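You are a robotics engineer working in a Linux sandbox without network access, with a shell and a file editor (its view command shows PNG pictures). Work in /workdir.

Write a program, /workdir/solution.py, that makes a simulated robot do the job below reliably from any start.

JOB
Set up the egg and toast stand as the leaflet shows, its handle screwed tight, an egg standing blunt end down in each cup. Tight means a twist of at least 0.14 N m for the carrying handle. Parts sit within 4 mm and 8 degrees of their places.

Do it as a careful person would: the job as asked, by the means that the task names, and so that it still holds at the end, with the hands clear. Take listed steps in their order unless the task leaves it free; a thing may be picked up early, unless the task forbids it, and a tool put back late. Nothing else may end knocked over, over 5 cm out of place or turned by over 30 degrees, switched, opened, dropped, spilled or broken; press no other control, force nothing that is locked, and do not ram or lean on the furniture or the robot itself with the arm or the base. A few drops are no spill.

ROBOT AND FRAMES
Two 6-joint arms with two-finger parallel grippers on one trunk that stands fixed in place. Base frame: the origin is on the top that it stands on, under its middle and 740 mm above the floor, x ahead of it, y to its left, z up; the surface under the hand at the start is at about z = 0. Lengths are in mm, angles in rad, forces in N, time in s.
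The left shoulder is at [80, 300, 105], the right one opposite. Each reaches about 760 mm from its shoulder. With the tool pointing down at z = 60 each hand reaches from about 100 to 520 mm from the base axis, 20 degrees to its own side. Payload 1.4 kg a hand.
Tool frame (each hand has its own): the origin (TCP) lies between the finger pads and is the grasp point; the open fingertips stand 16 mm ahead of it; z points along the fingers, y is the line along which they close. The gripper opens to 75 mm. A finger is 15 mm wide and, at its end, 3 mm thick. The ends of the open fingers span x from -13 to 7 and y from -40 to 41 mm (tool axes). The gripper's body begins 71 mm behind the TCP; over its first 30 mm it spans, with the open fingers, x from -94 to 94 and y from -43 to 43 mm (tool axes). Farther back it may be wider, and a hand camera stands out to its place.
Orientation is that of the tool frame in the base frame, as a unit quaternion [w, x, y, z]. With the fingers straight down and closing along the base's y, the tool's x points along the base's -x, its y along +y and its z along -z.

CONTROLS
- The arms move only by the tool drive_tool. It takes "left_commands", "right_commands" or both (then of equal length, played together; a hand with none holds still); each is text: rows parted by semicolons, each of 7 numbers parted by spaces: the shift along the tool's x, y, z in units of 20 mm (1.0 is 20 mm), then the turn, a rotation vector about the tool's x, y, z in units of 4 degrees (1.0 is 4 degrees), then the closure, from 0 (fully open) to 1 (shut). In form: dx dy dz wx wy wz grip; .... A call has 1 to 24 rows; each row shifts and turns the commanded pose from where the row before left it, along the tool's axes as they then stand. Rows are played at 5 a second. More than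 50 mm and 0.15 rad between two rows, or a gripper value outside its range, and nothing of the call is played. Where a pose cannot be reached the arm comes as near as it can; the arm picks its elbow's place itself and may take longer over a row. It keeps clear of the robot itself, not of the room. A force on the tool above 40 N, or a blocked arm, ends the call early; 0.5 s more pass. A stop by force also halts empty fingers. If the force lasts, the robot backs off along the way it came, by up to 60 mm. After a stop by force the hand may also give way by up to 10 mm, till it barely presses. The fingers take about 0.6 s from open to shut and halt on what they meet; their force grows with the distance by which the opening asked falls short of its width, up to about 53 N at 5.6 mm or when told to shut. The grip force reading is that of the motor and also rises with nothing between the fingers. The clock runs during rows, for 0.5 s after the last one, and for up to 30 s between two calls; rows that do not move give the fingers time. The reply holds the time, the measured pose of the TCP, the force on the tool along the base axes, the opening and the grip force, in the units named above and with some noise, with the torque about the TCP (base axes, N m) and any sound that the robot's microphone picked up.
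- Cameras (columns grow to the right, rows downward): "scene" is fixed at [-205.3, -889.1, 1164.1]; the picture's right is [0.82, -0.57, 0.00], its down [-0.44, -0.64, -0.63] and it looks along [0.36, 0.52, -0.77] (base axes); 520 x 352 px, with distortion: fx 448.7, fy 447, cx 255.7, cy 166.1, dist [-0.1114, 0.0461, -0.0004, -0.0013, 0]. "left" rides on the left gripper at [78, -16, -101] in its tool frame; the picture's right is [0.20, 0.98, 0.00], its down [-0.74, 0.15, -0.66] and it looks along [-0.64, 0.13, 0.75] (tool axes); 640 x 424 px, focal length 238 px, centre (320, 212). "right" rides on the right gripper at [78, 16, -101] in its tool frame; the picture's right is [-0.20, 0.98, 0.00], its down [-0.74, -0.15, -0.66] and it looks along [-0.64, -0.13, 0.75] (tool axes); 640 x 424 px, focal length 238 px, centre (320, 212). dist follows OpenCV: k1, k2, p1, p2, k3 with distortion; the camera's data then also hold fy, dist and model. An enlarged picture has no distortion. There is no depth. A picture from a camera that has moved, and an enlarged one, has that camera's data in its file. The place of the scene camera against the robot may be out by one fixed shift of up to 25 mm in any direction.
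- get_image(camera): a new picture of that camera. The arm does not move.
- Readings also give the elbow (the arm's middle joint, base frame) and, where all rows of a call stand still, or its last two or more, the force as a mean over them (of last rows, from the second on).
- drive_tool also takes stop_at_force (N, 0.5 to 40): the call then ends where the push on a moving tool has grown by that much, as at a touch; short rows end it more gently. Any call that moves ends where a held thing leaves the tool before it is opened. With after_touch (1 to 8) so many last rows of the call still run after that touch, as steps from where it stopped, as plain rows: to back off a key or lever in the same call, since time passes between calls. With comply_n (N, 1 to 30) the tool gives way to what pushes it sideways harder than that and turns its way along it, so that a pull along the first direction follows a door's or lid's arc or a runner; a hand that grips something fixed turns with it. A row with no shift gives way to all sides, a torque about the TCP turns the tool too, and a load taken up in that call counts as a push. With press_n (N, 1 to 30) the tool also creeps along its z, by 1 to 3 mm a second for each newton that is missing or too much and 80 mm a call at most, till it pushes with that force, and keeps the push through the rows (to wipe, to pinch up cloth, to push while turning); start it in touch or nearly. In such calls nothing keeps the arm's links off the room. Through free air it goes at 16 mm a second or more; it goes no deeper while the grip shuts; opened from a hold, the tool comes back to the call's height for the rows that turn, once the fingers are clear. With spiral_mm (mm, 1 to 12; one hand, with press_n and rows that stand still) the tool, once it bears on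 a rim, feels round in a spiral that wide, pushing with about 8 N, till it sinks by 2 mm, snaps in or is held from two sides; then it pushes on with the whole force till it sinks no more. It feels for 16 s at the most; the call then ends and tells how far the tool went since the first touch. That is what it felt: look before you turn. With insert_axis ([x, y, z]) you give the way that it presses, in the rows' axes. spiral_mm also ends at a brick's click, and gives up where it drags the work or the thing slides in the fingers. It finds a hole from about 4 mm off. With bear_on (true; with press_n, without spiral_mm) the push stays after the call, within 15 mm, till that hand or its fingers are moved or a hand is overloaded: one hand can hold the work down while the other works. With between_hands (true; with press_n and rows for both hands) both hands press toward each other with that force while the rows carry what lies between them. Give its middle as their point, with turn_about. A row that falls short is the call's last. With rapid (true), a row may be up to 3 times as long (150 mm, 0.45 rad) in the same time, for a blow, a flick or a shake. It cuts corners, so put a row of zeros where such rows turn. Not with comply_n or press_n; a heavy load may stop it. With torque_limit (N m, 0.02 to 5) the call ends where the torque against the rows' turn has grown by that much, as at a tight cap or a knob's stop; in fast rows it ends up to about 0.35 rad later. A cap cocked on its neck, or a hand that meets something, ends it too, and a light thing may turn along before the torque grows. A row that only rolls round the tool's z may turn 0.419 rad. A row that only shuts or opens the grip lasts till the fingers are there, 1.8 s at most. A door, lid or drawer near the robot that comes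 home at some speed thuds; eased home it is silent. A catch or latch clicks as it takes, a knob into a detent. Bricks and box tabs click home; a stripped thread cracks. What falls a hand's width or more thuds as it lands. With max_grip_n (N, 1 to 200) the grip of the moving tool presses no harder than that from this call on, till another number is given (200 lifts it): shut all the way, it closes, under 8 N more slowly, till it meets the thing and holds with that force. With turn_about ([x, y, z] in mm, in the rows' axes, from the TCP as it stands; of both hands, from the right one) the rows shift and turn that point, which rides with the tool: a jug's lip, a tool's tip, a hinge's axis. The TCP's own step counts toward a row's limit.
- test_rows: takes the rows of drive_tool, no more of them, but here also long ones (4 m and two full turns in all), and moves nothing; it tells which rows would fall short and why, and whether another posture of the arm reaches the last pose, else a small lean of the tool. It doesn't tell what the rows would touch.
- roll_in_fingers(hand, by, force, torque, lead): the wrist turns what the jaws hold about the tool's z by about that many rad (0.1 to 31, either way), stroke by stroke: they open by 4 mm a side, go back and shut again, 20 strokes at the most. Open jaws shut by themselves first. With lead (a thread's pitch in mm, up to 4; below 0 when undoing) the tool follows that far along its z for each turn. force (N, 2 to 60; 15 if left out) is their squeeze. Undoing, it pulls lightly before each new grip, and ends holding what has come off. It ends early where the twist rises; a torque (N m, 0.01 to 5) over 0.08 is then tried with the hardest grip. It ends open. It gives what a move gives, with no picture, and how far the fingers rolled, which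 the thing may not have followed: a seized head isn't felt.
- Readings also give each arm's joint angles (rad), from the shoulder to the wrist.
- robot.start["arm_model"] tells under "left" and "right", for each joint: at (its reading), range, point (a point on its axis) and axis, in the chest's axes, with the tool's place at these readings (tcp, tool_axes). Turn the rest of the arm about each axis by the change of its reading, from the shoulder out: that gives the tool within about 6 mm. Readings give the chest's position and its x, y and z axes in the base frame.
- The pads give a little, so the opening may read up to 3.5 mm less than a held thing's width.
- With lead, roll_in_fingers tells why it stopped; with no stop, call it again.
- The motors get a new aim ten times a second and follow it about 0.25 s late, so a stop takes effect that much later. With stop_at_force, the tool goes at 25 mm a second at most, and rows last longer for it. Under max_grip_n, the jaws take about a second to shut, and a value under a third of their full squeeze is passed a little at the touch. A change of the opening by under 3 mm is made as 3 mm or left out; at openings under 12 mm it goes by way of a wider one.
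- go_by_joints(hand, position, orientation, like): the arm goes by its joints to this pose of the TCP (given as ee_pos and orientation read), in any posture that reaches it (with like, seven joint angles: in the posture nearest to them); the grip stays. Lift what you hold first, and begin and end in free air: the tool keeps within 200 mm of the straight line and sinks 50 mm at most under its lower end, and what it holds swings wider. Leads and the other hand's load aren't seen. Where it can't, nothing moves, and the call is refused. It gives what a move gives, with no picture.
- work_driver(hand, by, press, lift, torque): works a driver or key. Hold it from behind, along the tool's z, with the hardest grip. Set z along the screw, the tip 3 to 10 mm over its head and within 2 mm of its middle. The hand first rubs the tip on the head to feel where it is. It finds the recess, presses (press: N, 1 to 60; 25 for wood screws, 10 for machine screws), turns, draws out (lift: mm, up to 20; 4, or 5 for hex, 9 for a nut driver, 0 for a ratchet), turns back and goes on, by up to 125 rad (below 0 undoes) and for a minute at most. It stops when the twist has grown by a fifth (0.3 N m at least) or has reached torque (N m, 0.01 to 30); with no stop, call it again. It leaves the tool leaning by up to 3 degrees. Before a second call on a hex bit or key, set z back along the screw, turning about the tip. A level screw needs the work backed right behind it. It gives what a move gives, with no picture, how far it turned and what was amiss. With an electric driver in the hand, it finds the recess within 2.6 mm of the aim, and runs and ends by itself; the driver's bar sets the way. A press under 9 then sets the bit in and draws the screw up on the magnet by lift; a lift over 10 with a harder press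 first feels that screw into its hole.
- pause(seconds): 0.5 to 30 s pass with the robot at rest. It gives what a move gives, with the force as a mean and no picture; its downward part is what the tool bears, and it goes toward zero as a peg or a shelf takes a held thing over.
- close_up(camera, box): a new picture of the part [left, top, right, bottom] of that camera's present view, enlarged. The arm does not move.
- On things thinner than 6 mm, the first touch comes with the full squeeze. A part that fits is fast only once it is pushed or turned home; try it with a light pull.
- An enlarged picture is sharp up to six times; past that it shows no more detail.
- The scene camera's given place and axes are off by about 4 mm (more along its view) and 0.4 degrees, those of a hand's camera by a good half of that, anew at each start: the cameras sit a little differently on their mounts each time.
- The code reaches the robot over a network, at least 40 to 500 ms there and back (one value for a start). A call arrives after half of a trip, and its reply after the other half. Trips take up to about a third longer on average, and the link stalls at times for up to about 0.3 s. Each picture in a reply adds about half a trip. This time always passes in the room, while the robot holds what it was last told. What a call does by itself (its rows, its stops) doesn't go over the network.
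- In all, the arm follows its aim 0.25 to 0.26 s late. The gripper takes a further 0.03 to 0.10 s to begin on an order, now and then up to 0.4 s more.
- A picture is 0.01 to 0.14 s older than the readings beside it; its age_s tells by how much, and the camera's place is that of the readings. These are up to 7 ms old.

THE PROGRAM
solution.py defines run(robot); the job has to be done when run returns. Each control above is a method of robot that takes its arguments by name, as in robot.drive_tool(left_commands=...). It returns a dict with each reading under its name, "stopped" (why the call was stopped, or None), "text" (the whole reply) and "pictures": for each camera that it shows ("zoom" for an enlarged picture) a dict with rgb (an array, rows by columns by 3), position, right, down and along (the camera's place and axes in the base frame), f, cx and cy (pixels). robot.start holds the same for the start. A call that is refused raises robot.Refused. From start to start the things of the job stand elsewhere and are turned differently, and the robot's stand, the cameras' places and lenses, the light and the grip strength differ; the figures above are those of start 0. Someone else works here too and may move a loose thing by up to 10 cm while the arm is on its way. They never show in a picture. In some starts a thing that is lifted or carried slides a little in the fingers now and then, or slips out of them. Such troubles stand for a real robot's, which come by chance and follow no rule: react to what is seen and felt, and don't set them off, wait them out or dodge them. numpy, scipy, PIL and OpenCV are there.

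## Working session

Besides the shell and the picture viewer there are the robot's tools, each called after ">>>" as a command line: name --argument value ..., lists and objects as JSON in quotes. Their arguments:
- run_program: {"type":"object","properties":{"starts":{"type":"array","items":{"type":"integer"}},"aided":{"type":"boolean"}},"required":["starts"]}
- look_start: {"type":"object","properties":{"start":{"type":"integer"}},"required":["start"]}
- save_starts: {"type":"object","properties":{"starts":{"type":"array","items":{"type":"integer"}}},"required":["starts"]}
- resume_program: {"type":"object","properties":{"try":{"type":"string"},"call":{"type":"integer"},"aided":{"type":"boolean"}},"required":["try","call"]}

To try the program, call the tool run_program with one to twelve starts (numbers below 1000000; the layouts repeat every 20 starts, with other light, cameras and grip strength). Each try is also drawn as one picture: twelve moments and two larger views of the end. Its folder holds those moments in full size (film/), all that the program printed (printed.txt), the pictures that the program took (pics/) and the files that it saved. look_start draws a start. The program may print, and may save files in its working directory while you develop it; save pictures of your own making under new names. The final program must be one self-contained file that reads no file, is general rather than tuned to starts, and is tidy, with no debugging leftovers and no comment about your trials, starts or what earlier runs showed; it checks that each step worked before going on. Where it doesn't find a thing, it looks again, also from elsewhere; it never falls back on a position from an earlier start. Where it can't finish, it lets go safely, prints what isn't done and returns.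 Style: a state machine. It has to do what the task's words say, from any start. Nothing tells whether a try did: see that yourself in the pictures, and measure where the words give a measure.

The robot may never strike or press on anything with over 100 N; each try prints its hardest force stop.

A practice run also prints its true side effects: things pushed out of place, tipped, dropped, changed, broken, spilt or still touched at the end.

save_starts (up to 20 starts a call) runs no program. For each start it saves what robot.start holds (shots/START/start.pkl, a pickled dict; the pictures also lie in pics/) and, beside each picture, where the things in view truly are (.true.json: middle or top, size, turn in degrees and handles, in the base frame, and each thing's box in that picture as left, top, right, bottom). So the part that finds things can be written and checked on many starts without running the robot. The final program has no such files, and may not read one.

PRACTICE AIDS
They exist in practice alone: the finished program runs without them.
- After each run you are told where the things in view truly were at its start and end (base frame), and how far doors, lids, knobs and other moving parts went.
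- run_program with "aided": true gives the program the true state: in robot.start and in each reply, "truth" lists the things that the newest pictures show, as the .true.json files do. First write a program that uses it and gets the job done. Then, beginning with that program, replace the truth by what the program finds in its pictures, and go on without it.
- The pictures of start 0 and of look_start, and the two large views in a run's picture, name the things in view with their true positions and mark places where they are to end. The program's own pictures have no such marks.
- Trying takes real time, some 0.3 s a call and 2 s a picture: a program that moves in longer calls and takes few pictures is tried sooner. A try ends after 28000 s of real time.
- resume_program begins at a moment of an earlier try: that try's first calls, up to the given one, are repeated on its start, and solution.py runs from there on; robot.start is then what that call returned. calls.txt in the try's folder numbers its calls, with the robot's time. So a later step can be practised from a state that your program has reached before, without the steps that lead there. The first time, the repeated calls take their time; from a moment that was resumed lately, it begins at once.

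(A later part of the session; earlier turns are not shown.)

```bash
cd /workdir && cat src/9_* exp/devhead.py exp/devtail.py
```

```text
# ---------------------------------------------------------------- searching

LOOSE = {"handle": "rack", "egg": "tray", "cup": "tray", "salt pot": "tray"}
TRAY_AREAS = {"rack": (120, 500, -150, 330), "tray": (120, 500, -750, -300)}


class Search:
    """Looks for landmarks and parts, and from elsewhere if they do not show."""

    def __init__(self, world, motion, eyes, hands):
        self.world, self.motion, self.eyes, self.hands = world, motion, eyes, hands

    def view_from(self, hand, target, distance, side=Z, roll=None, around=None):
        self.motion.park(OTHER[hand])
        self.motion.visit(hand, self.eyes.viewpoints(hand, target, distance, side, roll, count=4))
        return self.view(hand, around)

    def view(self, camera, around=None):
        view = self.eyes.look(camera, around)
        self.eyes.orient(view)
        return view

    def trays(self):
        world, eyes = self.world, self.eyes
        for yaw in (None, 0.0, -0.7, 0.6):
            if yaw is not None:
                self.motion.park("left", min(yaw, 0.0))
                self.motion.park("right", yaw)
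            view = eyes.first["scene"] if yaw is None else eyes.look("scene")
            for name in sorted(TRAY_AREAS.keys() - world.landmarks):
                eyes.find_landmark(view, name, TRAY_AREAS[name], np.arange(-24, 25, 3) * DEG)
            if world.landmarks >= TRAY_AREAS.keys():
                return
        raise Setback("the trays are not to be seen")

    def base(self):
        """Finds the base and which way it faces, and gives the views that were taken for it."""
        world, eyes = self.world, self.eyes
        between = (world.frame("rack")[:3, 3] + world.frame("tray")[:3, 3]) / 2
        faced, views = False, []
        for roll, aside in ((1.3, 0), (0, 0), (-1.3, 0), (0.6, -70), (-0.6, 70), (1.3, -120)):
            target = world.frame("base")[:3, 3] if "base" in world.landmarks else between + aside * X
            view = self.view_from("right", target, 300, Z, roll)
            if "base" in world.landmarks or eyes.find_landmark(view, "base", square(between, 180), np.arange(0, 360, 3) * DEG):
                faced = faced or eyes.face_base(view)
                views.append(view)
            if faced and len(views) >= 3:
                return views
        world.landmarks.discard("base")
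        raise Setback("the base is not to be seen")

    def follow_landmarks(self):
        """Sees whether the base and the trays are where they were, and follows one that was moved."""
        view = self.eyes.look("scene")
        for name, seen in self.eyes.orient(view).items():
            if seen is False:
                self.eyes.follow_landmark(view, name)
        for hand in SIDE:
            if self.world.held(hand):
                view = self.eyes.look(hand)
                if self.eyes.sight(view, "base") is False:
                    self.eyes.follow_landmark(view, "base")

    def harvest(self, view):
        """Forgets the loose parts that a view shows to be gone, and notes the missing ones that stand in it."""
        world = self.world
        for part in [part for part in world.parts if part.frame == "table" and world.surveyed]:
            if self.eyes.share(view, part) > 0.85 and self.hands.spot(view, part, 5) is False:
                world.forget(part)
        for name, home in LOOSE.items():
            kind = KINDS[name]
            if world.missing(kind):
                fits = self.eyes.find_standing(view, kind, square(world.frame(home)[:3, 3], 380))
                world.parts += [Part(kind, "table", fit.pose) for fit in fits[:world.missing(kind)]]

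    def standing_parts(self, kinds, places):
        """Looks over the trays for the parts that stand loose, and then from above some places."""
        world = self.world
        for home in sorted({LOOSE[kind.name] for kind in kinds}):
            self.harvest(self.view("scene", apply(world.frame(home), box((-300, 190), (-200, 200), (0, 100)))))
        for place in places:
            if any(world.missing(kind) for kind in kinds):
                self.harvest(self.view_from("left" if place[1] > 0 else "right", place, 300))

    def lost_part(self, kind, place):
        """Looks from several sides for a part that stands in a seat, stands loose or has fallen near a place."""
        world, hand = self.world, "left" if place[1] > 0 else "right"
        across, around = unit(np.cross(Z, place - ARM_FOOT[hand])), place + box((-150, 150), (-150, 150), (0, 70))
        views = [self.view_from(hand, place, 270, Z + 0.35 * side * across) for side in (1, -1)]
        self.motion.park(hand)
        views.append(self.view("scene", around))
        for seat in world.free_seats(kind):
            part = Part(kind, seat.frame, seat.pose)
            if seat.frame != "table" and world.missing(kind) and self.eyes.refit(
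                    part, views, self.hands.looseness(part) + spread([1, 1, 3], 0.01), support=0.68):
                seat.part = part
                world.parts.append(part)
        fit = world.missing(kind) and self.eyes.find_fallen(views, kind, square(place, 150))
        if fit:
            log("FALLEN", kind.name, apply(fit.pose, kind.shape.middle), tilt_of(fit.pose) / DEG, bearing(fit.pose[:3, 2]) / DEG, fit.supports, fit=(fit, views))  # DEV
            world.parts.append(Part(kind, "table", fit.pose))
        for view in views if world.missing(kind) else []:
            self.harvest(view)

    def places(self, kind):
        """Where to look for a part, the likeliest places first."""
        world = self.world
        first = world.last_seen.get(kind.name, world.frame(LOOSE.get(kind.name, "rack"))[:3, 3] - 60 * X)
        others = [world.frame(name)[:3, 3] * [1, 1, 0] + step for name, steps in (
            ("tray", [(50, 0, 0), (-110, 0, 0), (-280, -50, 0), (-60, -170, 0)]),
            ("base", [(40, 0, 0), (-150, 90, 0)]), ("rack", [(40, 0, 0), (-140, 0, 0)])) for step in steps]
        return [first] + sorted((place for place in others if length(place - first) > 60), key=lambda p: length(p - first))


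# ---------------------------------------------------------------- the job

MOST_TRIES, MOST_SETBACKS, MOST_INSPECTIONS = 9, 30, 3
EASY = 6.5      # a plan that costs less is not worth a way by a second seat


class Job:
    """The state machine. Each state is a method that returns the next one."""

    def __init__(self, robot):
        self.robot, self.world = robot, World(robot.start)
        self.motion, self.eyes = Motion(robot, self.world), Eyes(robot, self.world)
        self.hands = Hands(self.world, self.motion, self.eyes)
        self.search = Search(self.world, self.motion, self.eyes, self.hands)
        self.wanted = self.plan = None      # the seat to be filled next, and the move that is under way for it
        self.twists, self.tight = [], False
        self.setbacks = self.placings = self.inspections = 0

    def run(self):
        state = self.wake
        state = dev_begin(self) or state  # DEV
        while state:
            log("==", state.__name__)  # DEV
            dev_state(self, state)  # DEV
            try:
                state = state()
            except (Setback, self.robot.Refused) as setback:
                print(f"Setback: {setback}")
                log("SETBACK", setback)  # DEV
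                self.setbacks += 1
                endings = {self.give_up: self.finish, self.finish: self.report}
                state = endings.get(state, self.recover if self.setbacks < MOST_SETBACKS else self.give_up)

    # ---- planning and judging

    def stages(self, kind, parts):
        """Seats in which a part can be left to be grasped anew, each with an extra cost."""
        for seat in self.world.free_seats(kind):
            if seat.frame == "rack" and kind.name == "spoon":
                yield from ((3, replace(seat, pose=seat.pose @ turn(Z, yaw))) for yaw in np.arange(4) * math.pi / 4)
            else:
                yield 0 if seat.frame == "base" else 3, seat
        for hand in SIDE:
            for spot in self.world.free_spots(hand, parts):
                if kind.name in ("handle", "salt pot", "cup"):
                    yield 3, Seat(kind, "table", shift(spot))
                if kind.name != "egg" or parts[0].is_fallen():
                    foot_outward = bearing(spot - ARM_FOOT[hand]) - math.pi / 2
                    yield 25, Seat(kind, "table", standing(*spot, foot_outward) @ resting(kind.shape, X, kind.falls[0]))

    def next_move(self, seat, parts):
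        """The best plan that brings one of some parts to a seat, or else to where it can be grasped anew."""
        direct = self.hands.best_plan(parts, seat)
        best = (direct.cost if direct else np.inf, direct)
        for extra, stage in self.stages(seat.kind, parts) if best[0] > EASY else []:
            first = extra + EASY < best[0] and stage is not seat and self.hands.best_plan(parts, stage)
            if first:
                second = self.hands.best_plan([Part(seat.kind, stage.frame, stage.pose)], seat)
                onward = second.cost if second else 20 if first.part.frame == "table" else np.inf
                best = min(best, (extra + first.cost + onward, first), key=lambda item: item[0])
        return best[1]

    def sits_right(self, seat):
        error = inverse(seat.pose) @ seat.part.pose
        turned = abs(wrap(yaw_of(error), math.pi)) if seat.kind.turns < ROUND else 0.0
        log("SEATED", seat.kind.name, True, error[:3, 3], tilt_of(error) / DEG, turned / DEG)  # DEV
        if seat.kind.name == "handle":
            return self.tight and error[2, 3] < 1.5 and tilt_of(error) < 4 * DEG
        return length(error[:2, 3]) < 3.5 and error[2, 3] < 4 and max(tilt_of(error), turned) < 7 * DEG

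    # ---- states

    def wake(self):
        for hand in SIDE:
            self.motion.relax(hand)
        return self.survey

    def survey(self):
        """Finds the trays, the base and the parts. Seeing the base from several sides also calibrates both arms."""
        world, search = self.world, self.search
        search.trays()
        for seat in world.holders:
            seat.part = Part(seat.kind, seat.frame, seat.pose)
        world.parts = [seat.part for seat in world.holders]
        for view in search.base()[::-1]:
            search.harvest(view)
        for roll in (-1.2, 0.3):
            search.harvest(search.view_from("left", world.frame("base")[:3, 3], 280, Z + 0.7 * Y, roll))
        self.motion.park("left")
        for kind in (KINDS[name] for name in LOOSE):
            if world.missing(kind):
                search.standing_parts([kind], search.places(kind)[:5])
        world.holders += [Seat(egg.kind, "table", egg.pose, 4, part=egg) for egg in world.parts if egg.kind.name == "egg"]
        world.surveyed = True
        return self.choose

    def choose(self):
        """Picks the next seat, inner and far ones first, and plans a move toward filling it."""
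        world = self.world
        seats = [seat for seat in world.seats if not seat.done and seat.tries < MOST_TRIES and world.can_take(seat)]
        if not seats:
            return self.inspect
        seat = self.wanted = min((seat for seat in seats if seat.kind is seats[0].kind), key=lambda seat: (
            abs(seat.pose[0, 3]), -length(world.pose(seat)[:3, 3] - ARM_FOOT["right"])))
        seat.tries += 1
        if seat.kind.name == "handle" and seat.part:
            return self.screw
        if world.missing(seat.kind) and seat.tries < MOST_TRIES - 2 and seat.kind.name not in world.given_up:
            return self.look_for_part
        if seat.part and self.sits_right(seat):
            seat.done = True
            return self.choose
        parts = [part for part in world.parts if part.kind is seat.kind
                 and not any(other.done and other.part is part for other in world.seats)]
        astray = [part for part in parts if part.frame == "base" or part.is_fallen()]
        self.plan = self.next_move(seat, [seat.part] if seat.part else astray[:1] or parts) if parts else None
        if not self.plan and astray and len(parts) > 1 and not seat.part:
            self.plan = self.next_move(seat, [part for part in parts if part is not astray[0]])
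        if not self.plan:
            log("NO OPTIONS", seat.kind.name)  # DEV
            seat.tries = MOST_TRIES
            return self.choose
        log("PLAN", seat.kind.name, self.plan.hand, self.plan.width, round(180 - tilt_of(self.plan.grasp) / DEG), self.plan.grasp[:3, 3], "to", self.plan.seat.frame, self.plan.seat.pose[:2, 3], round(tilt_of(self.plan.seat.pose) / DEG), self.plan.seat is not seat, self.plan.cost)  # DEV
        return self.fetch

    def look_for_part(self):
        world, kind = self.world, self.wanted.kind
        for place in self.search.places(kind):
            self.search.lost_part(kind, place)
            if not world.missing(kind):
                return self.choose
        print(f"A {kind.name} is nowhere to be seen.")
        world.given_up.append(kind.name)
        return self.choose

    def fetch(self):
        self.motion.park(OTHER[self.plan.hand])
        self.placings = 0
        self.hands.pick(self.plan)
        return self.place

    def place(self):
        hand, part, seat, hands = self.plan.hand, self.plan.part, self.plan.seat, self.hands
        self.placings += 1
        goal = hands.carry(hand, seat)
        if seat.frame == "table":
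            hands.set_down(hand, goal)
        else:
            hands.insert(hand, goal)
            hands.push_home(hand, goal)
        hands.release(hand, seat.frame)
        self.world.occupy(part)
        if seat is self.world.seats[0]:
            return self.screw
        hands.withdraw(hand, part)
        return self.check

    def screw(self):
        """Turns the handle down its stud, stroke by stroke, till it is seen to be down and felt to be tight."""
        hands, part = self.hands, self.wanted.part
        part.width = part.kind.grasps[0].width
        hand = max(SIDE, key=lambda hand: len(hands.stroke(hand, part)))
        stroke = hands.stroke(hand, part)
        if len(stroke) < 5:
            raise Setback("the handle is too far off to be turned")
        self.plan = Plan(0, hand, part, stroke[len(stroke) // 2], part.width, self.wanted)
        at_knob = [h for h in SIDE if length((self.world.frame(h) - self.world.pose(part) @ self.plan.grasp)[:3, 3]) < 15]
        if hand not in at_knob:
            for other in at_knob:
                hands.withdraw(other, part)
            self.motion.park(OTHER[hand])
            hands.reach_for(self.plan)
        for _ in range(300 // len(stroke)):
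            hands.wind_back(hand, part, stroke)
            if not hands.examine(part, [hand]):
                self.world.forget(part)
                raise Setback("the handle is not on its stud")
            self.tight = hands.wind_on(hand, part, stroke, self.twists)
            if self.tight:
                self.motion.open(hand, opening(part.width, TAKING_SLACK))
                hands.withdraw(hand, part)
                return self.check
        raise Setback("the handle does not get tight")

    def check(self):
        """Sees whether the part that was let go stands as it should."""
        part, seat = self.plan.part, self.plan.seat
        if self.hands.examine(part, [*SIDE, "scene"]) is False:
            self.world.forget(part)
            raise Setback(f"the {part.kind.name} is not where it was let go")
        seat.done = seat is self.wanted and seat.part is part and self.sits_right(seat)
        return self.choose

    def recover(self):
        """Gets the hands clear, and finds out what they still hold and what has been moved."""
        world, motion = self.world, self.motion
        if not world.surveyed:
            return self.survey
        working = self.plan.hand if self.plan else "right"
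        for hand in (OTHER[working], working):
            arm, part = world.arms[hand], world.held(hand)
            if part:
                motion.close(hand, part.kind.squeeze, rows=12)
                part.width = arm.gap
                if arm.gap < 2.2:
                    log("LOST", part.kind.name, world.pose(part)[:3, 3])  # DEV
                    world.forget(part)
            elif arm.closure == 1:
                motion.open(hand, opening(arm.gap, LEAVING_SLACK))
            if hand == working and world.frame(hand)[2, 3] < BASE_TOP + TALLEST + 20:
                motion.rise(hand, 35, stride=5, free=False)
            if not world.held(hand):
                motion.park(hand)
        self.search.follow_landmarks()
        if world.held(working):
            return self.place if self.placings % 2 or not self.placings else self.divert
        return self.choose

    def divert(self):
        """Finds another seat for a held part that would not go into the one that it was meant for."""
        plan = self.plan
        rated = [(extra + self.hands.aim(plan.hand, stage)[0], stage)
                 for extra, stage in self.stages(plan.part.kind, [plan.part]) if stage is not plan.seat]
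        cost, plan.seat = min(rated, key=lambda item: item[0], default=(np.inf, plan.seat))
        if np.isfinite(cost) and self.placings < 4:
            return self.place
        self.hands.lay_aside(plan.hand)
        return self.choose

    def inspect(self):
        """Looks at the stand from several sides, and goes back to whatever does not sit right."""
        world = self.world
        self.inspections += 1
        middle = apply(world.frame("base"), 35 * Z)
        around = apply(world.frame("base"), box((-135, 135), (-90, 90), (0, 100)))
        views = [self.search.view_from(hand, middle, 270, side, around=around)
                 for hand, side in (("left", Z + Y), ("right", Z - 0.7 * X), ("right", Z - 0.9 * Y))]
        self.motion.park("right")
        views.append(self.search.view("scene", around))
        for seat in [seat for seat in world.seats if seat.done]:
            if self.hands.measure(seat.part, views) is False:
                world.forget(seat.part)
            seat.done = seat.done and self.sits_right(seat)
        log("FINAL", "".join("x" if seat.done else "-" for seat in world.seats))  # DEV
        mendable = any(not seat.done and seat.tries < MOST_TRIES and world.can_take(seat) for seat in world.seats)
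        return self.choose if mendable and self.inspections < MOST_INSPECTIONS else self.finish

    def give_up(self):
        for hand in SIDE:
            if self.world.held(hand):
                self.hands.lay_aside(hand)
        return self.finish

    def finish(self):
        for hand in SIDE:
            self.motion.park(hand)
        return self.report

    def report(self):
        undone = [seat.kind.name for seat in self.world.seats if not seat.done]
        print("Not done: " + ", ".join(undone) + "." if undone else "The stand is set up.")


def run(robot):
    Job(robot).run()


# ---- development only
import pickle, time, traceback
np.set_printoptions(precision=1, suppress=True, linewidth=200)
DEV = dict(lines=[], calls=[], fits=[], t=0.0, truth=None, pics=0)
def log(*items, fit=None):
    def f(x):
        if isinstance(x, np.ndarray): return '[' + ' '.join(('%.2f' if abs(x).max(initial=0) < 3 else '%.1f') % v for v in x.ravel()) + ']'
        return '%.2f' % x if isinstance(x, (float, np.floating)) else str(x)
    line = '%d %.0fs ' % (len(DEV['calls']), DEV['t']) + ' '.join(map(f, items))
    if fit:
        line += ' #%d' % len(DEV['fits'])
        DEV['fits'].append((line, [(v.number, Outline(fit[0].shape, fit[0].pose, v).uv.astype(np.float32), Outline(fit[0].shape, fit[0].pose @ inverse(twist(fit[0].x)), v).uv.astype(np.float32)) for v in fit[1]]))
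    DEV['lines'].append(line)
_view_init = View.__init__
def _view_new(self, camera, picture):
    _view_init(self, camera, picture); self.number = picture.get('number', camera)
View.__init__ = _view_new
class Recorder:
    def __init__(self, robot):
        self.robot, self.start, self.Refused = robot, robot.start, robot.Refused
    @staticmethod
    def slim(r):
        return dict(r, pictures={c: {k: v for k, v in p.items() if k != 'rgb'} for c, p in r.get('pictures', {}).items()})
    def __getattr__(self, name):
        if name.startswith('__'): raise AttributeError(name)
        def call(**kw):
            try:
                r = getattr(self.robot, name)(**kw)
            except self.Refused as e:
                DEV['calls'].append((name, kw, str(e))); log('REFUSED', name, e); raise
            for p in r.get('pictures', {}).values():
                p['number'] = DEV['pics']; DEV['pics'] += 1
            DEV['calls'].append((name, kw, self.slim(r))); DEV['t'] = r.get('time', DEV['t'])
            if r.get('pictures') and r.get('truth'): DEV['truth'] = r['truth']
            if not r.get('pictures'):
                ex = [l for l in r['text'].split('\n') if not l.startswith(('left_', 'right_', 'chest', 'time', 'truth')) and 'joints allow' not in l]
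                if ex: log('  !', name, ex)
            return r
        return call
DEV['snaps'] = {}
SKIP = (); DROPS = {}; DEV['drops'] = {}
def dev_drop(hands, hand, when):
    """own fault injection: DROPS = {(kind, 'lift'|'carry', nth): tool offset or None}"""
    part = hands.world.held(hand); key = (part.kind.name, when); n = DEV['drops'][key] = DEV['drops'].get(key, 0) + 1
    if (*key, n) in DROPS:
        m, move = hands.motion, DROPS[(*key, n)]
        if move is not None:
            m.rise(hand, move[2]); T = hands.world.frame(hand)
            m.slide(hand, shift([move[0], move[1], 0]) @ turned_about(T, T[:3, 3], np.array(move[3:], float)), stride=15)
        log('DROP', part.kind.name, hands.world.pose(part)[:3, 3]); m.open(hand, part.width + 9); m.close(hand, part.kind.squeeze, 8)
def dev_state(job, state):
    w = job.world
    if state.__name__ == 'choose':
        for i, s in enumerate(w.seats):
            if (s.kind.name in SKIP or i in SKIP) and not s.done: s.tries = 99
    class P(pickle.Pickler):
        def persistent_id(self, o): return o.name if isinstance(o, Kind) else o.__name__ if isinstance(o, type) and globals().get(o.__name__) is o and o.__module__ == __name__ else None
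    import io; f = io.BytesIO()
    P(f).dump((w.__dict__, {k: v for k, v in job.__dict__.items() if k not in ('robot', 'world', 'motion', 'eyes', 'hands', 'search')}, DEV['drops']))
    DEV['snaps'].setdefault(len(DEV['calls']), (state.__name__, f.getvalue()))
def dev_restore(job, s):
    class U(pickle.Unpickler):
        def persistent_load(self, name): return KINDS.get(name) or globals()[name]
    import io; world, rest, DEV['drops'] = U(io.BytesIO(s[1])).load(); w = job.world
    w.calibration.__dict__.update(world.pop('calibration').__dict__); w.__dict__.update(world); job.__dict__.update(rest)
    for seat in w.seats: seat.tries %= 99
    return getattr(job, s[0])
def dev_begin(job):
    DEV['job'] = job
    if 'snap' in DEV: return dev_restore(job, DEV['snap'])


_run = run
def run(robot):
    t = time.time(); c = time.process_time(); rec = Recorder(robot)
    if 'RESUME' in globals():
        import sys; sys.path.insert(0, '/workdir/tools')
        import rp
        old = rp.Replay(RESUME[0]); rec.start = old.start; DEV['calls'] = old.calls[:RESUME[1]]
        DEV['pics'] = sum(len(r['pictures']) for _, _, r in DEV['calls'] if not isinstance(r, str))
        DEV['snaps'] = {k: v for k, v in pickle.load(open(old.d + '/snaps.pkl', 'rb')).items() if k <= RESUME[1]}; DEV['snap'] = DEV['snaps'][RESUME[1]]
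        pickle.dump(old.P[:DEV['pics']], open('before.pkl', 'wb'))
    try:
        _run(rec)
    except BaseException:
        log(traceback.format_exc()); print(traceback.format_exc()[-200:])
    finally:
        log('real %.0f s, cpu %.0f s' % (time.time() - t, time.process_time() - c))
        open('log.txt', 'w').write('\n'.join(DEV['lines']) + '\n')
        pickle.dump((Recorder.slim(rec.start), DEV['calls']), open('calls.pkl', 'wb'))
        pickle.dump(DEV['fits'], open('fits.pkl', 'wb')); pickle.dump(DEV['snaps'], open('snaps.pkl', 'wb'))
```

```bash
cd /workdir && cat src/3_* src/4_*
```

```text
# ---------------------------------------------------------------- vision

SLANTS = 12
GAMMA = 1.3     # a blurred edge lies where the light changes fastest, not its logarithm
RANDOM = np.random.default_rng(0)


def tones(rgb):
    """Brightness, red against green and green against blue, on a scale that changes little with the light."""
    r, g, b = np.moveaxis(np.log(rgb.astype(np.float32) + 40), -1, 0)
    return np.stack([(r + g + b) / 3, 1.5 * (r - g), 1.2 * (g - b)], -1)


def edge_maps(image):
    """For each slant of an edge, how clearly (0 to 1) each pixel of a picture in tones shows one."""
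    smooth = cv2.GaussianBlur(image, (0, 0), 1.0)
    gx, gy = cv2.Sobel(smooth, -1, 1, 0, scale=0.125), cv2.Sobel(smooth, -1, 0, 1, scale=0.125)
    xx, xy, yy = ((a * b).sum(-1) for a, b in ((gx, gx), (gx, gy), (gy, gy)))
    power = xx + yy + 1e-9
    clear = power / (power + 0.018 ** 2)
    cos, sin = (xx - yy) / power, 2 * xy / power
    slants = np.arange(SLANTS) * 2 * math.pi / SLANTS
    return np.stack([clear * np.maximum(cos * math.cos(a) + sin * math.sin(a), 0) ** 3 for a in slants])


def slant_of(normals):
    return np.round(np.arctan2(normals[:, 1], normals[:, 0]) * SLANTS / math.pi).astype(int) % SLANTS


def widened(maps, radius):
    kernel = np.ones((2 * radius + 1,) * 2, np.uint8)
    return np.stack([cv2.blur(cv2.dilate(m, kernel), (radius | 1,) * 2) for m in maps])


def sample(image, uv):
    return cv2.remap(image, uv[..., 0].astype(np.float32), uv[..., 1].astype(np.float32), cv2.INTER_LINEAR,
                     borderMode=cv2.BORDER_REPLICATE)


def camera_pose(picture):
    T = shift(picture["position"])
    u, _, v = np.linalg.svd(np.array([picture["right"], picture["down"], picture["along"]], float).T)
    T[:3, :3] = u @ v
    return T


class View:
    """A picture with its lens, the pose of its camera and a record of what hides what in it."""

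    def __init__(self, camera, picture):
        self.camera, self.rgb = camera, np.asarray(picture["rgb"])
        self.tones = tones(self.rgb)
        self.size = np.array(self.rgb.shape[1::-1])
        self.focal = np.array([picture["f"], picture.get("fy", picture["f"])], float)
        self.centre = np.array([picture["cx"], picture["cy"]]) - 0.5
        self.distortion = picture.get("dist")
        self.reported = self.pose = camera_pose(picture)
        self.q, self.arms, self.gripper, self.maps = None, [], [], {}
        self.hide([])

    def pixels(self, seen):
        """The pixels of points in the camera's own frame."""
        xy = np.clip(seen[..., :2] / np.maximum(seen[..., 2:], 1.0), -8, 8)
        if self.distortion is not None:
            k1, k2, p1, p2, k3 = self.distortion
            x, y = xy[..., 0], xy[..., 1]
            r = np.minimum(x * x + y * y, 1.2)
            gain = 1 + r * (k1 + r * (k2 + r * k3))
            xy = np.stack([x * gain + 2 * p1 * x * y + p2 * (r + 2 * x * x),
                           y * gain + 2 * p2 * x * y + p1 * (r + 2 * y * y)], -1)
        return xy * self.focal + self.centre

    def project(self, points):
        return self.pixels(apply(inverse(self.pose), points))

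    def hide(self, pieces):
        """Notes what the arms and some more convex pieces hide; the camera's own gripper hides all that it covers."""
        self.screen = np.full(self.rgb.shape[:2], np.inf, np.float32)
        to_camera = inverse(self.pose)
        pieces = [apply(to_camera, piece) for piece in pieces + self.arms]
        layers = [(length(piece).min(), piece) for piece in pieces] + [(0.0, piece) for piece in self.gripper]
        for depth, piece in sorted(layers, key=lambda layer: -layer[0]):
            seen = piece[piece[:, 2] > 8]
            if len(seen) > 2:
                outline = cv2.convexHull(np.round(self.pixels(seen)).astype(np.int32))
                fringe = 3 + int(self.focal[0] * (1.5 / depth if depth else 0.025))
                cv2.fillConvexPoly(self.screen, outline, depth)
                cv2.polylines(self.screen, [outline], True, depth, min(fringe, 60))

    def shows(self, points):
        seen = apply(inverse(self.pose), points)
        uv = np.round(self.pixels(seen)).astype(int)
        inside = (uv >= 4).all(-1) & (uv < self.size - 4).all(-1) & (seen[..., 2] > 20)
        uv = np.clip(uv, 0, self.size - 1)
        return inside & (length(seen) < self.screen[uv[..., 1], uv[..., 0]])

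    def edge_maps(self, radius):
        if radius not in self.maps:
            self.maps[radius] = widened(self.edge_maps(0), radius) if radius else edge_maps(self.tones)
        return self.maps[radius]

    def colour(self, points):
        """The median tones at those of the points that the picture shows, or None."""
        points = points[self.shows(points)]
        return np.median(sample(self.tones, self.project(points)[None])[0], 0) if len(points) else None


class Outline:
    """The visible edges of a shape at a pose in a view, and how they move with a twist of that pose."""

    def __init__(self, shape, pose, view):
        M = inverse(view.pose) @ pose
        points, directions = shape.edges(inverse(M)[:3, 3])
        bare = points[:, 2] >= shape.lowest
        shown = bare & view.shows(apply(pose, points))
        self.view, self.share = view, shown.sum() / max(bare.sum(), 1)
        self.contrasts = shape.contrasts[(np.flatnonzero(shown) >= len(shape.lines[0])).astype(int)]
        self.points = points = points[shown]
        self.uv = view.pixels(apply(M, points))
        run = unit(view.pixels(apply(M, points + 0.05 * directions[shown])) - self.uv)
        self.normals = np.stack([-run[:, 1], run[:, 0]], 1)
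        steps = np.repeat([0.01, 1e-4], 3)
        moved = view.pixels(apply(M @ twist(np.diag(steps)), points))
        self.flow = np.moveaxis((moved - self.uv) / steps[:, None, None], 0, -1)
        self.slope = np.einsum("nij,ni->nj", self.flow, self.normals)

    def scores(self, twists, radius):
        """How well the picture's edges, widened by a radius, agree with the outline after each twist."""
        every = slice(None, None, 1 + len(self.uv) // 120)
        flow, slants = self.flow[every].astype(np.float32), slant_of(self.normals[every])
        u, v = (np.clip(twists.astype(np.float32) @ flow[:, k].T + (self.uv[every, k] + 0.5).astype(np.float32),
                        0, self.view.size[k] - 1).astype(np.int32) for k in (0, 1))
        return self.view.edge_maps(radius)[slants, v, u].mean(1)

    def crossings(self, reach):
        """For each point the offsets along its normal at which the picture has edges, and how clear these are."""
        steps = np.arange(-reach - 2, reach + 2.1, 0.5)
        line = self.uv[:, None] + steps[:, None] * self.normals[:, None]
        side = (self.normals[:, ::-1] * [1, -1])[:, None]
        left, middle, right = (sample(self.view.tones, line + k * side) for k in (-1, 0, 1))
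        change = 2 * ndimage.gaussian_filter1d((left + middle + right) / 3, 1.4, axis=1, order=1, mode="nearest")
        aslant = length(ndimage.gaussian_filter1d(right - left, 2.0, axis=1, mode="nearest")) / 2
        expected = (self.contrasts @ change.transpose(0, 2, 1)).max(1, initial=0)
        strength = np.where(self.contrasts[:, :1].any(-1), expected, length(change))
        light = strength * np.exp(GAMMA * (ndimage.gaussian_filter1d(middle[..., 0], 1.4, axis=1, mode="nearest") - 5))
        a, b, c = light[:, 2:-4], light[:, 3:-3], light[:, 4:-2]
        offsets = steps[3:-3] + 0.25 * np.clip((a - c) / np.minimum(a - 2 * b + c, -1e-9), -1, 1)
        strength = strength[:, 3:-3]
        peak = (b > a) & (b >= c) & (strength > 1.5 * aslant[:, 3:-3])
        relative = strength / np.maximum(strength.max(1, keepdims=True), 1e-6)
        return offsets, peak * relative * strength ** 2 / (strength ** 2 + 0.015 ** 2)


class Fit:
    """A pose found in pictures: its twist from the guess, its covariance, and the share of edges that bear it out."""

    def __init__(self, shape, guess, x, prior, information, supports, counts):
        self.shape, self.pose, self.x = shape, guess @ twist(x), x
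        self.cov, self.information = np.linalg.inv(information), information - prior
        self.supports, self.counts = np.array(supports), np.array(counts)
        self.count = int(self.counts.sum())
        self.support = float(self.supports @ self.counts / max(self.count, 1))


def search(shape, views, guess, cov, tries=6000):
    """The twist of a guess, within its covariance, at which the shape's outline roughly meets the pictures' edges."""
    outlines = [o for o in (Outline(shape, guess, view) for view in views) if len(o.uv) >= 12]
    if not outlines:
        return np.zeros(6)
    root = np.linalg.cholesky(cov)
    blurs = [math.sqrt(((o.slope @ root) ** 2).sum(1).mean()) for o in outlines]
    stiffness = sum((o.slope @ root).T @ (o.slope @ root) / len(o.uv) for o in outlines) / len(outlines)
    weights = np.array([o.share for o in outlines]) / sum(o.share for o in outlines)
    draws = RANDOM.normal(size=(tries, 6)) * RANDOM.uniform(0.3, 1.5, (tries, 1))
    draws[0] = 0
    for level in (1.0, 0.6, 0.35, 0.2, 0.1):
        radii = [int(np.clip(round(level * min(blur / 3, 8)), 1, 8)) for blur in blurs]
        score = sum(w * o.scores(draws @ root.T, r) for w, o, r in zip(weights, outlines, radii))
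        best = draws[np.argsort(0.004 * (draws ** 2).sum(1) - score)[:60]]
        step = np.linalg.cholesky(np.linalg.inv(4 * np.eye(6) + stiffness / (0.5 * max(radii)) ** 2))
        draws = np.vstack([best, np.repeat(best, 30, 0) + RANDOM.normal(size=(1800, 6)) @ step.T])
    return root @ best[0]


def refine(shape, views, guess, cov, x=None):
    """Fits a shape to the edges in the views, starting from a twist x of a guess with the given covariance."""
    x = search(shape, views, guess, cov) if x is None else x
    prior = information = np.linalg.inv(cov)
    supports, counts = [0.0] * len(views), [0] * len(views)
    for slack in (3.0, 1.8, 1.1, 0.7):
        outlines = [Outline(shape, guess @ twist(x), view) for view in views]
        found = [(i, o, *o.crossings(math.ceil(2 * slack))) for i, o in enumerate(outlines) if len(o.uv) >= 8]
        step = np.zeros(6)
        for _ in range(4):
            information, pull = prior.copy(), -prior @ x
            for i, outline, offsets, clarity in found:
                misses = offsets - (outline.slope @ step)[:, None]
                weights = clarity / (1 + (misses / slack) ** 2) ** 2
                pick = np.arange(len(misses)), weights.argmax(1)
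                weight = weights[pick] * min(1.0, 80 / len(misses)) / (0.8 * slack) ** 2
                information += outline.slope.T @ (weight[:, None] * outline.slope)
                pull += outline.slope.T @ (weight * offsets[pick])
                supports[i] = ((abs(misses[pick]) < 1.2) & (clarity[pick] > 0.25)).mean()
                counts[i] = len(misses)
            step = np.linalg.solve(information, pull)
        x = x + step
    return Fit(shape, guess, x, prior, information, supports, counts)


def scan(shape, view, attitudes, area, cell=1.5, tile=150.0, keep=6):
    """Slides a shape, in each of the attitudes, over an area (x0, x1, y0, y1) and gives the likeliest poses."""
    eye = view.pose[:3, 3]
    level = float(np.mean([apply(T, shape.middle)[2] for T in attitudes]))
    rim = int((length(shape.corners - shape.middle).max() + 60) / cell)
    xs, ys = (np.arange(low - rim * cell, high + rim * cell, cell) for low, high in (area[:2], area[2:]))
    ground = np.stack([*np.meshgrid(xs, ys), np.full((len(ys), len(xs)), level)], -1)
    shown = view.shows(ground)
    shrink = view.focal[0] * cell / length(ground[len(ys) // 2, len(xs) // 2] - eye)
    image = cv2.GaussianBlur(view.tones, (0, 0), max(0.3, 0.4 * shrink))
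    maps = np.where(shown, widened(edge_maps(sample(image, view.project(ground))), 1), np.float32(0.25))
    span, found = int(tile / cell), []
    for j, i in zip(*grid(np.arange(rim, len(ys) - rim, span), np.arange(rim, len(xs) - rim, span))):
        rows, columns = min(span, len(ys) - rim - j), min(span, len(xs) - rim - i)
        if not shown[j:j + rows, i:i + columns].any():
            continue
        middle = ground[j + rows // 2, i + columns // 2]
        for attitude in attitudes:
            pose = shift((middle - apply(attitude, shape.middle)) * [1, 1, 0]) @ attitude
            points, directions = shape.edges(apply(inverse(pose), eye))
            every = slice(None, None, 1 + len(points) // 150)
            rays = [apply(pose, p[every]) - eye for p in (points, points + 0.1 * directions)]
            here, ahead = ((eye + r * (level - eye[2]) / np.minimum(r[:, 2:], -1) - middle)[:, :2] for r in rays)
            cells = np.clip(np.round(here / cell).astype(int), -rim, rim)
            score = np.zeros((rows, columns), np.float32)
            for (u, v), slant in zip(cells + [i, j], slant_of((ahead - here)[:, ::-1] * [-1, 1])):
                score += maps[slant, v:v + rows, u:u + columns]
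            for _ in range(3):
                v, u = np.unravel_index(score.argmax(), score.shape)
                found.append((score[v, u] / len(cells), shift(ground[j + v, i + u] - middle) @ pose))
                cv2.circle(score, (int(u), int(v)), int(20 / cell), 0, -1)
    chosen = []
    for score, pose in sorted(found, key=lambda item: -item[0]):
        if all(length(apply(pose, shape.middle) - apply(T, shape.middle)) > 15
               or np.trace(T[:3, :3].T @ pose[:3, :3]) < 2 for _, T in chosen):
            chosen.append((score, pose))
            if len(chosen) == keep:
                break
    return chosen


# ---------------------------------------------------------------- calibration

REST = np.array([0.0, 0.45, 1.3, 1.39, 0.0, 0.0])
ARM_ERRORS = [0.012, 0.02, 0.02, 0.05, 0.035, 0.035] + [3.0] * 3
ARM_PLAY = np.array([0.003, 0.003, 0.003, 0.004, 0.002, 0.002] + [1.0] * 3)
PLAY_RANGE = np.array([0.012, 0.3, 0.3, 0.3, 0.02, 0.02])
MOUNT_ERRORS = [2.5] * 3 + [0.005] * 3
UNKNOWNS = {"left": [*ARM_ERRORS, *ARM_PLAY, *MOUNT_ERRORS], "right": [*ARM_ERRORS, *ARM_PLAY, *MOUNT_ERRORS],
            "scene": [12.0] * 3 + [0.007] * 3, "base": [1.0] * 3, "rack": [1.0] * 3, "tray": [1.0] * 3}
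LEVELS = {"base": BASE_TOP, "rack": 0.0, "tray": 0.0}


class Calibration:
    """A Kalman filter for the errors of arms and cameras and for the places of the landmarks: base, rack and tray.

    An arm has lasting errors and passing play, both in its joints and its position, and an error in its camera's mount.
    """

    def __init__(self):
        ends = np.cumsum([len(spreads) for spreads in UNKNOWNS.values()])
        self.slots = {name: np.arange(end - len(UNKNOWNS[name]), end) for name, end in zip(UNKNOWNS, ends)}
        self.state = np.zeros(ends[-1])
        self.cov = np.diag(np.concatenate(list(UNKNOWNS.values())) ** 2)

    def values(self, name, state=None):
        return (self.state if state is None else state)[..., self.slots[name]]

    def arm_errors(self, hand, state=None):
        x = self.values(hand, state)
        at_rest = (forward(hand, REST + x[..., :6]) - forward(hand, REST))[..., :3, 3]
        return x[..., :6] + x[..., 9:15], x[..., 6:9] + x[..., 15:18] - at_rest

    def tool(self, hand, q, state=None):
        """Where the tool truly is when the joints read q."""
        offsets, position = self.arm_errors(hand, state)
        return shift(position) @ forward(hand, q + offsets)

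    def joints(self, hand, T):
        """What the joints read when the tool truly is at T."""
        offsets, position = self.arm_errors(hand)
        return backward(hand, shift(-position) @ T) - offsets

    def camera(self, view, state=None):
        x = self.values(view.camera, state)
        if view.camera == "scene":
            return view.reported @ twist(x)
        mount = inverse(forward(view.camera, view.q)) @ view.reported
        return self.tool(view.camera, view.q, state) @ mount @ twist(x[..., 18:])

    def landmark(self, name, state=None):
        x = self.values(name, state)
        return shift(x * [1, 1, 0] + LEVELS[name] * Z) @ turn(Z, x[..., 2])

    def put(self, name, pose):
        """Begins anew with a landmark, at a pose that is only roughly known."""
        slots = self.slots[name]
        self.state[slots] = pose[0, 3], pose[1, 3], yaw_of(pose)
        self.cov[slots, :] = self.cov[:, slots] = 0
        self.loosen(name, 60, 0.1)

    def loosen(self, name, distance, angle):
        slots = self.slots[name]
        self.cov[slots, slots] += np.array([distance, distance, angle]) ** 2

    def moved(self, hand, travel):
        """Forgets as much of an arm's play as its joints' travel may have changed."""
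        slots, keep = self.slots[hand][9:18], np.ones(len(self.state))
        keep[slots] = np.exp(-np.r_[travel / PLAY_RANGE, [travel.max() / 0.3] * 3])
        self.state *= keep
        self.cov *= np.outer(keep, keep)
        self.cov[slots, slots] += (1 - keep[slots] ** 2) * ARM_PLAY ** 2

    def sighting(self, view, name, state, pose=np.eye(4)):
        """A pose on a landmark or the table in a camera's frame, and its twist for a change of each unknown."""
        states = np.vstack([state, state + 1e-5 * np.eye(len(state))])
        seen = inverse(self.camera(view, states)) @ (self.landmark(name, states) @ pose if name in LEVELS else pose)
        return seen[0], untwist(inverse(seen[0]) @ seen[1:]).T / 1e-5

    def doubt(self, view, name, pose=np.eye(4)):
        """The covariance of such a pose as a view should show it."""
        H = self.sighting(view, name, self.state, pose)[1]
        return H @ self.cov @ H.T + spread(0.1, 0.0005)

    def learn(self, view, name, fit):
        """Takes in the fit of a landmark in one view."""
        measured, state = inverse(view.pose) @ fit.pose, self.state
        for _ in range(3):
            expected, H = self.sighting(view, name, state)
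            doubt = H @ self.cov @ H.T + fit.shape.roughness
            gain = self.cov @ H.T @ np.linalg.solve(np.eye(6) + fit.information @ doubt, fit.information)
            state = self.state + gain @ (untwist(inverse(expected) @ measured) + H @ (state - self.state))
        cov = self.cov - gain @ H @ self.cov
        self.state, self.cov = state, (cov + cov.T) / 2
        view.pose = self.camera(view)
```

```bash
cd /workdir && for f in tools/ed.py tools/rp.py tools/tw.py tools/planall.py tools/sum.py tools/dry.py; do echo "## $f"; cat $f; done; python3 -m pyflakes --version; nproc
```

```text
## tools/ed.py
def sub(f, a, b, n=1):
    import glob
    f=glob.glob(f'/workdir/src/{f}_*.py')[0] if isinstance(f,int) else f
    s=open(f).read(); assert a in s, (f,a); open(f,'w').write(s.replace(a,b) if n==0 else s.replace(a,b,n))
def between(f,a,b,new):
    import glob
    f=glob.glob(f'/workdir/src/{f}_*.py')[0] if isinstance(f,int) else f
    s=open(f).read(); i=s.index(a); j=s.index(b,i) if b else len(s); open(f,'w').write(s[:i]+new+s[j:])
## tools/rp.py
# replay helpers
import sys,glob,json,pickle,time,os,cv2,numpy as np
sys.path[:0]=['/workdir/exp','/workdir/tools']
from mont import mont
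def rdir(spec):
    a=str(spec).split(':'); return sorted(glob.glob(f'/workdir/runs/{int(a[0]):03d}_start'+(a[1] if a[1:] else '*')))[0]
def pics(d): return (pickle.load(open(d+'/before.pkl','rb')) if os.path.exists(d+'/before.pkl') else [])+sorted([f for f in glob.glob(d+'/pics/*.png') if '/000_' not in f],key=lambda f:int(f.split('/')[-1].split('_')[0]))
def pfile(d,n,P=None): return os.path.dirname(pics(d)[0])+f'/000_{n}.png' if isinstance(n,str) else (P or pics(d))[n]
def rgb(f): return cv2.imread(f)[...,::-1].copy()
class End(BaseException): pass
class Replay:
    class Refused(Exception): pass
    def __init__(s,spec,upto=10**9):
        s.d=rdir(spec); s.start,s.calls=pickle.load(open(s.d+'/calls.pkl','rb')); s.P=pics(s.d); s.i=s.k=0; s.upto=min(upto,len(s.calls))
        for c,p in s.start['pictures'].items(): p['rgb']=rgb(pfile(s.d,c))
    def __getattr__(s,name):
        if name.startswith('__'): raise AttributeError(name)
        def call(**kw):
            if s.i>=s.upto: raise End()
            n,k,r=s.calls[s.i]; s.i+=1
            if n!=name: print('diverged at',s.i,n,name); raise End()
            if isinstance(r,str): raise s.Refused(r)
            r=dict(r,pictures={c:dict(p) for c,p in r['pictures'].items()})
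            for p in r['pictures'].values(): p['rgb']=rgb(s.P[s.k]); s.k+=1
            return r
        return call
def snap_job(spec,call):
    import sol
    r=Replay(spec); job=sol.Job(r); S=pickle.load(open(r.d+'/snaps.pkl','rb')); call=max(k for k in S if k<=call)
    st=sol.dev_restore(job,S[call]); r.i=call; r.k=sum(len(x['pictures']) for _,_,x in r.calls[:call] if not isinstance(x,str))
    return job,st
def view_at(job,call):
    """steps the arms to a picture call and develops it"""
    r=job.robot
    while r.i<call:
        n,k,rep=r.calls[r.i]
        try: rep=getattr(r,n)()
        except r.Refused: continue
        if not rep['pictures']: job.motion.take_in(rep)
    return job.eyes.develop(k['camera'],list(rep['pictures'].values())[0])
## tools/tw.py
# worlds from the saved truth
import sys; sys.path[:0]=['/workdir/exp','/workdir/tools']
from dv import *
import dry
def truth_job(s):
    st,th=shot(s); job=Job(dry.R(s)); w=job.world; e=job.eyes; sc=e.first['scene']
    try: data=pickle.load(open(f'/workdir/shots/{s}/tw.pkl','rb'))
    except FileNotFoundError:
        e.find_landmark(sc, "rack", (120, 500, -150, 330), np.arange(-24, 25, 3) * DEG)
        e.find_landmark(sc, "tray", (120, 500, -750, -300), np.arange(-24, 25, 3) * DEG)
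        hoops=[t for t in th if 'hoop' in t['name']]; yaw=wrap((hoops[0]['yaw']+90)*DEG,math.pi)
        R=w.frame('rack'); best=None
        for H in RACK_HOOPS:
            T=standing(*hoops[0]['centre'][:2],4,yaw)@inverse(H); d=length((T-R)[:2,3])+sum(min(length((T@K)[:2,3]-t['centre'][:2]) for K in RACK_HOOPS+RACK_SPOONS) for t in th if 'hoop' in t['name'] or 'spoon' in t['name'])
            if best is None or d<best[0]: best=(d,T)
        off=(best[1]-R)[:3,3]
        b=[t for t in th if 'base' in t['name'] or 'stand' in t['name'] and 'leaf' not in t['name']][0]
        data=dict(rack=best[1],tray=shift(off)@w.frame('tray'),base=standing(*b['centre'][:2],24,b['yaw']*DEG),parts=[])
        for t in th:
            for key,k in (('egg cup','cup'),('boiled','egg'),('salt','salt pot'),('handle','handle')):
                if key in t['name']: data['parts'].append((k,t['centre'][:2]))
        for k,lm,p in (('salt pot','tray',[100,-80,0]),('handle','rack',[39,-94,0])):
            if not any(n==k for n,_ in data['parts']):
                f=[f for v in e.first.values() for f in e.find_standing(v,KINDS[k],square(data[lm][:3,3],200))]
                data['parts'].append((k,f[0].pose[:2,3]+off[:2]*(f[0].count<0) if f else apply(data[lm],p)[:2]))
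        pickle.dump(data,open(f'/workdir/shots/{s}/tw.pkl','wb'))
    w.calibration.state[:]=0
    for n in LEVELS: w.calibration.put(n,data[n]); w.landmarks.add(n)
    w.parts=[Part(KINDS["hoop"], "rack", T) for T in RACK_HOOPS] + [Part(KINDS["spoon"], "rack", T) for T in RACK_SPOONS]
    w.parts+=[Part(KINDS[k],'table',standing(*p,4)) for k,p in data['parts']]; w.surveyed=True
    for a in w.arms.values(): a.q=a.told=PARKED
    return job
## tools/planall.py
import sys; sys.path[:0]=['/workdir/tools']
from tw import *
def plan_all(job):
    w=job.world; out=[]; B=w.frame('base')
    for name in KINDS:
        seats=sorted([x for x in w.seats if x.kind.name==name],key=lambda x:abs(x.pose[0,3]) if name=='hoop' else -length((B@x.pose)[:3,3]-ARM_FOOT['right'])); o=[]
        for seat in seats:
            free=[p for p in w.parts if p.kind is seat.kind and p.frame!='base']
            if not free: free=[Part(seat.kind,'table',standing(200,-500,4))]; w.parts+=free
            pl=min([x for h in (SIDE if name in('hoop','spoon') else ['right']) for x in job.hands.plans(h,free,B@seat.pose)],key=lambda x:x.cost,default=None); p=pl.part if pl else free[0]
            o.append('XX' if not pl else '%s%s%d:%.0f'%(pl.hand[0].upper(),'w' if pl.width>60 else '',round(180-tilt_of(pl.grasp)/DEG),pl.cost))
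            if pl and name=='hoop':
                g=p.kind.symmetries()@pl.grasp; c=job.hands.costs(pl.hand,p,B@seat.pose,g,pl.width+8); job.hands.costs(pl.hand,p,B@seat.pose,g[c.argmin()][None],pl.width+8); o[-1]+='(%.2f %.0f %.0f)'%tuple(x[0] for x in DEV['cost'])
            p.frame,p.pose,seat.part='base',seat.pose,p
        out.append(' '.join(o) if name in('hoop','spoon','salt pot') else max(o,key=lambda x:99 if x=='XX' else float(x.split(':')[1])))
    return ' | '.join(out[1:])
if __name__=='__main__':
  for s in map(int,sys.argv[1:]) if sys.argv[1:] else range(20):
    job=truth_job(s); t=time.time(); print(s,plan_all(job),'%.0fs'%(time.time()-t),flush=True)
## tools/sum.py
# compact summary of runs: tools/sum.py 17 [start]
import sys,glob,re
for d in sorted(glob.glob('/workdir/runs/%03d_start%s'%(int(sys.argv[1]),sys.argv[2] if sys.argv[2:] else '*'))):
    print(d.split('/')[-1]); cur=None; out=[]
    for l in open(d+'/log.txt'):
        p=l.replace('[',' ').replace(']',' ').split()
        if len(p)<3 or not p[0].isdigit():
            out.append('\n  '+l.rstrip()[:150]); continue
        k=p[2]
        if k=='PLAN':
            p=l.replace('salt pot','salt').split(); out.append(' | %s %s %s%s%s%s'%(p[0],p[3],p[4][0].upper(),'w'*(float(p[5])>60),p[6],'*'*(' True ' in l)))
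            out.append(' ')
        elif k=='lined': out.append('.')
        elif k=='hover': out.append('h')
        elif k=='tap': out.append('T')
        elif k=='watch': out.append('W' if p[3]!='None' else 'w')
        elif k=='stroke': out.append('s'); last=p[-2:]
        elif k=='SEATED':
            v=list(map(float,p[-5:])); out.append(' %s%s %.1f,%.1f,%.0f°'%('(%s)'%','.join(last) if p[3]=='handle' else '','' if p[-6]=='True' else p[-6],(v[0]**2+v[1]**2)**.5,v[2],v[3]))
        elif k in('SETBACK','NO','REFUSED','real','!','Traceback','LOST','FINAL','FALLEN','DROP'): out.append('\n  '+l.rstrip()[:150]+'\n  ')
    print(re.sub(r'\n\s*\n','\n',''.join(out)).rstrip())
## tools/dry.py
# dry run with an ideal robot and stale pictures
import pickle,sys,os
sys.path.insert(0,'/workdir/exp')
from sol import *
import sol
class R:
    class Refused(Exception): pass
    def __init__(s,n):
        s.start=pickle.load(open(f'/workdir/shots/{n}/start.pkl','rb')); s.r=dict(s.start,pictures={},text='',stopped=None); s.T={h:forward(h,Arm(h,s.start).q) for h in SIDE}
        s.M={h:Arm(h,s.start).mount for h in SIDE}
    def drive_tool(s,**k):
        for h in SIDE:
            for row in k.get(h+'_commands','').split(';') if h+'_commands' in k else []:
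                x=np.array(row.split(),float); s.T[h]=s.T[h]@twist(x[:6]*np.repeat([20,4*DEG],3)); s.r['time']+=0.2; s.r[h+'_finger_gap']=75*(1-x[6])
            s.r[h+'_ee_pos']=s.T[h][:3,3].tolist(); s.r[h+'_orientation']=Rotation.from_matrix(s.T[h][:3,:3]).as_quat()[[3,0,1,2]].tolist()
        s.r['time']+=0.7; return dict(s.r)
    def pic(s,c):
        p=dict(s.start['pictures'][c])
        if c in SIDE: T=s.T[c]@s.M[c]; p.update(position=T[:3,3],right=T[:3,0],down=T[:3,1],along=T[:3,2])
        return p
    def get_image(s,camera): return dict(pictures={camera:s.pic(camera)})
    def close_up(s,camera,box): return dict(pictures={'zoom':s.pic(camera)})
    def __getattr__(s,n): return lambda **k: dict(s.r)
if __name__=='__main__':
    try: sol.run(Recorder(R(int(sys.argv[1]) if sys.argv[1:] else 4)))
    finally: print('\n'.join(DEV['lines'][-25:]))
2
python3.13: No module named pyflakes
```

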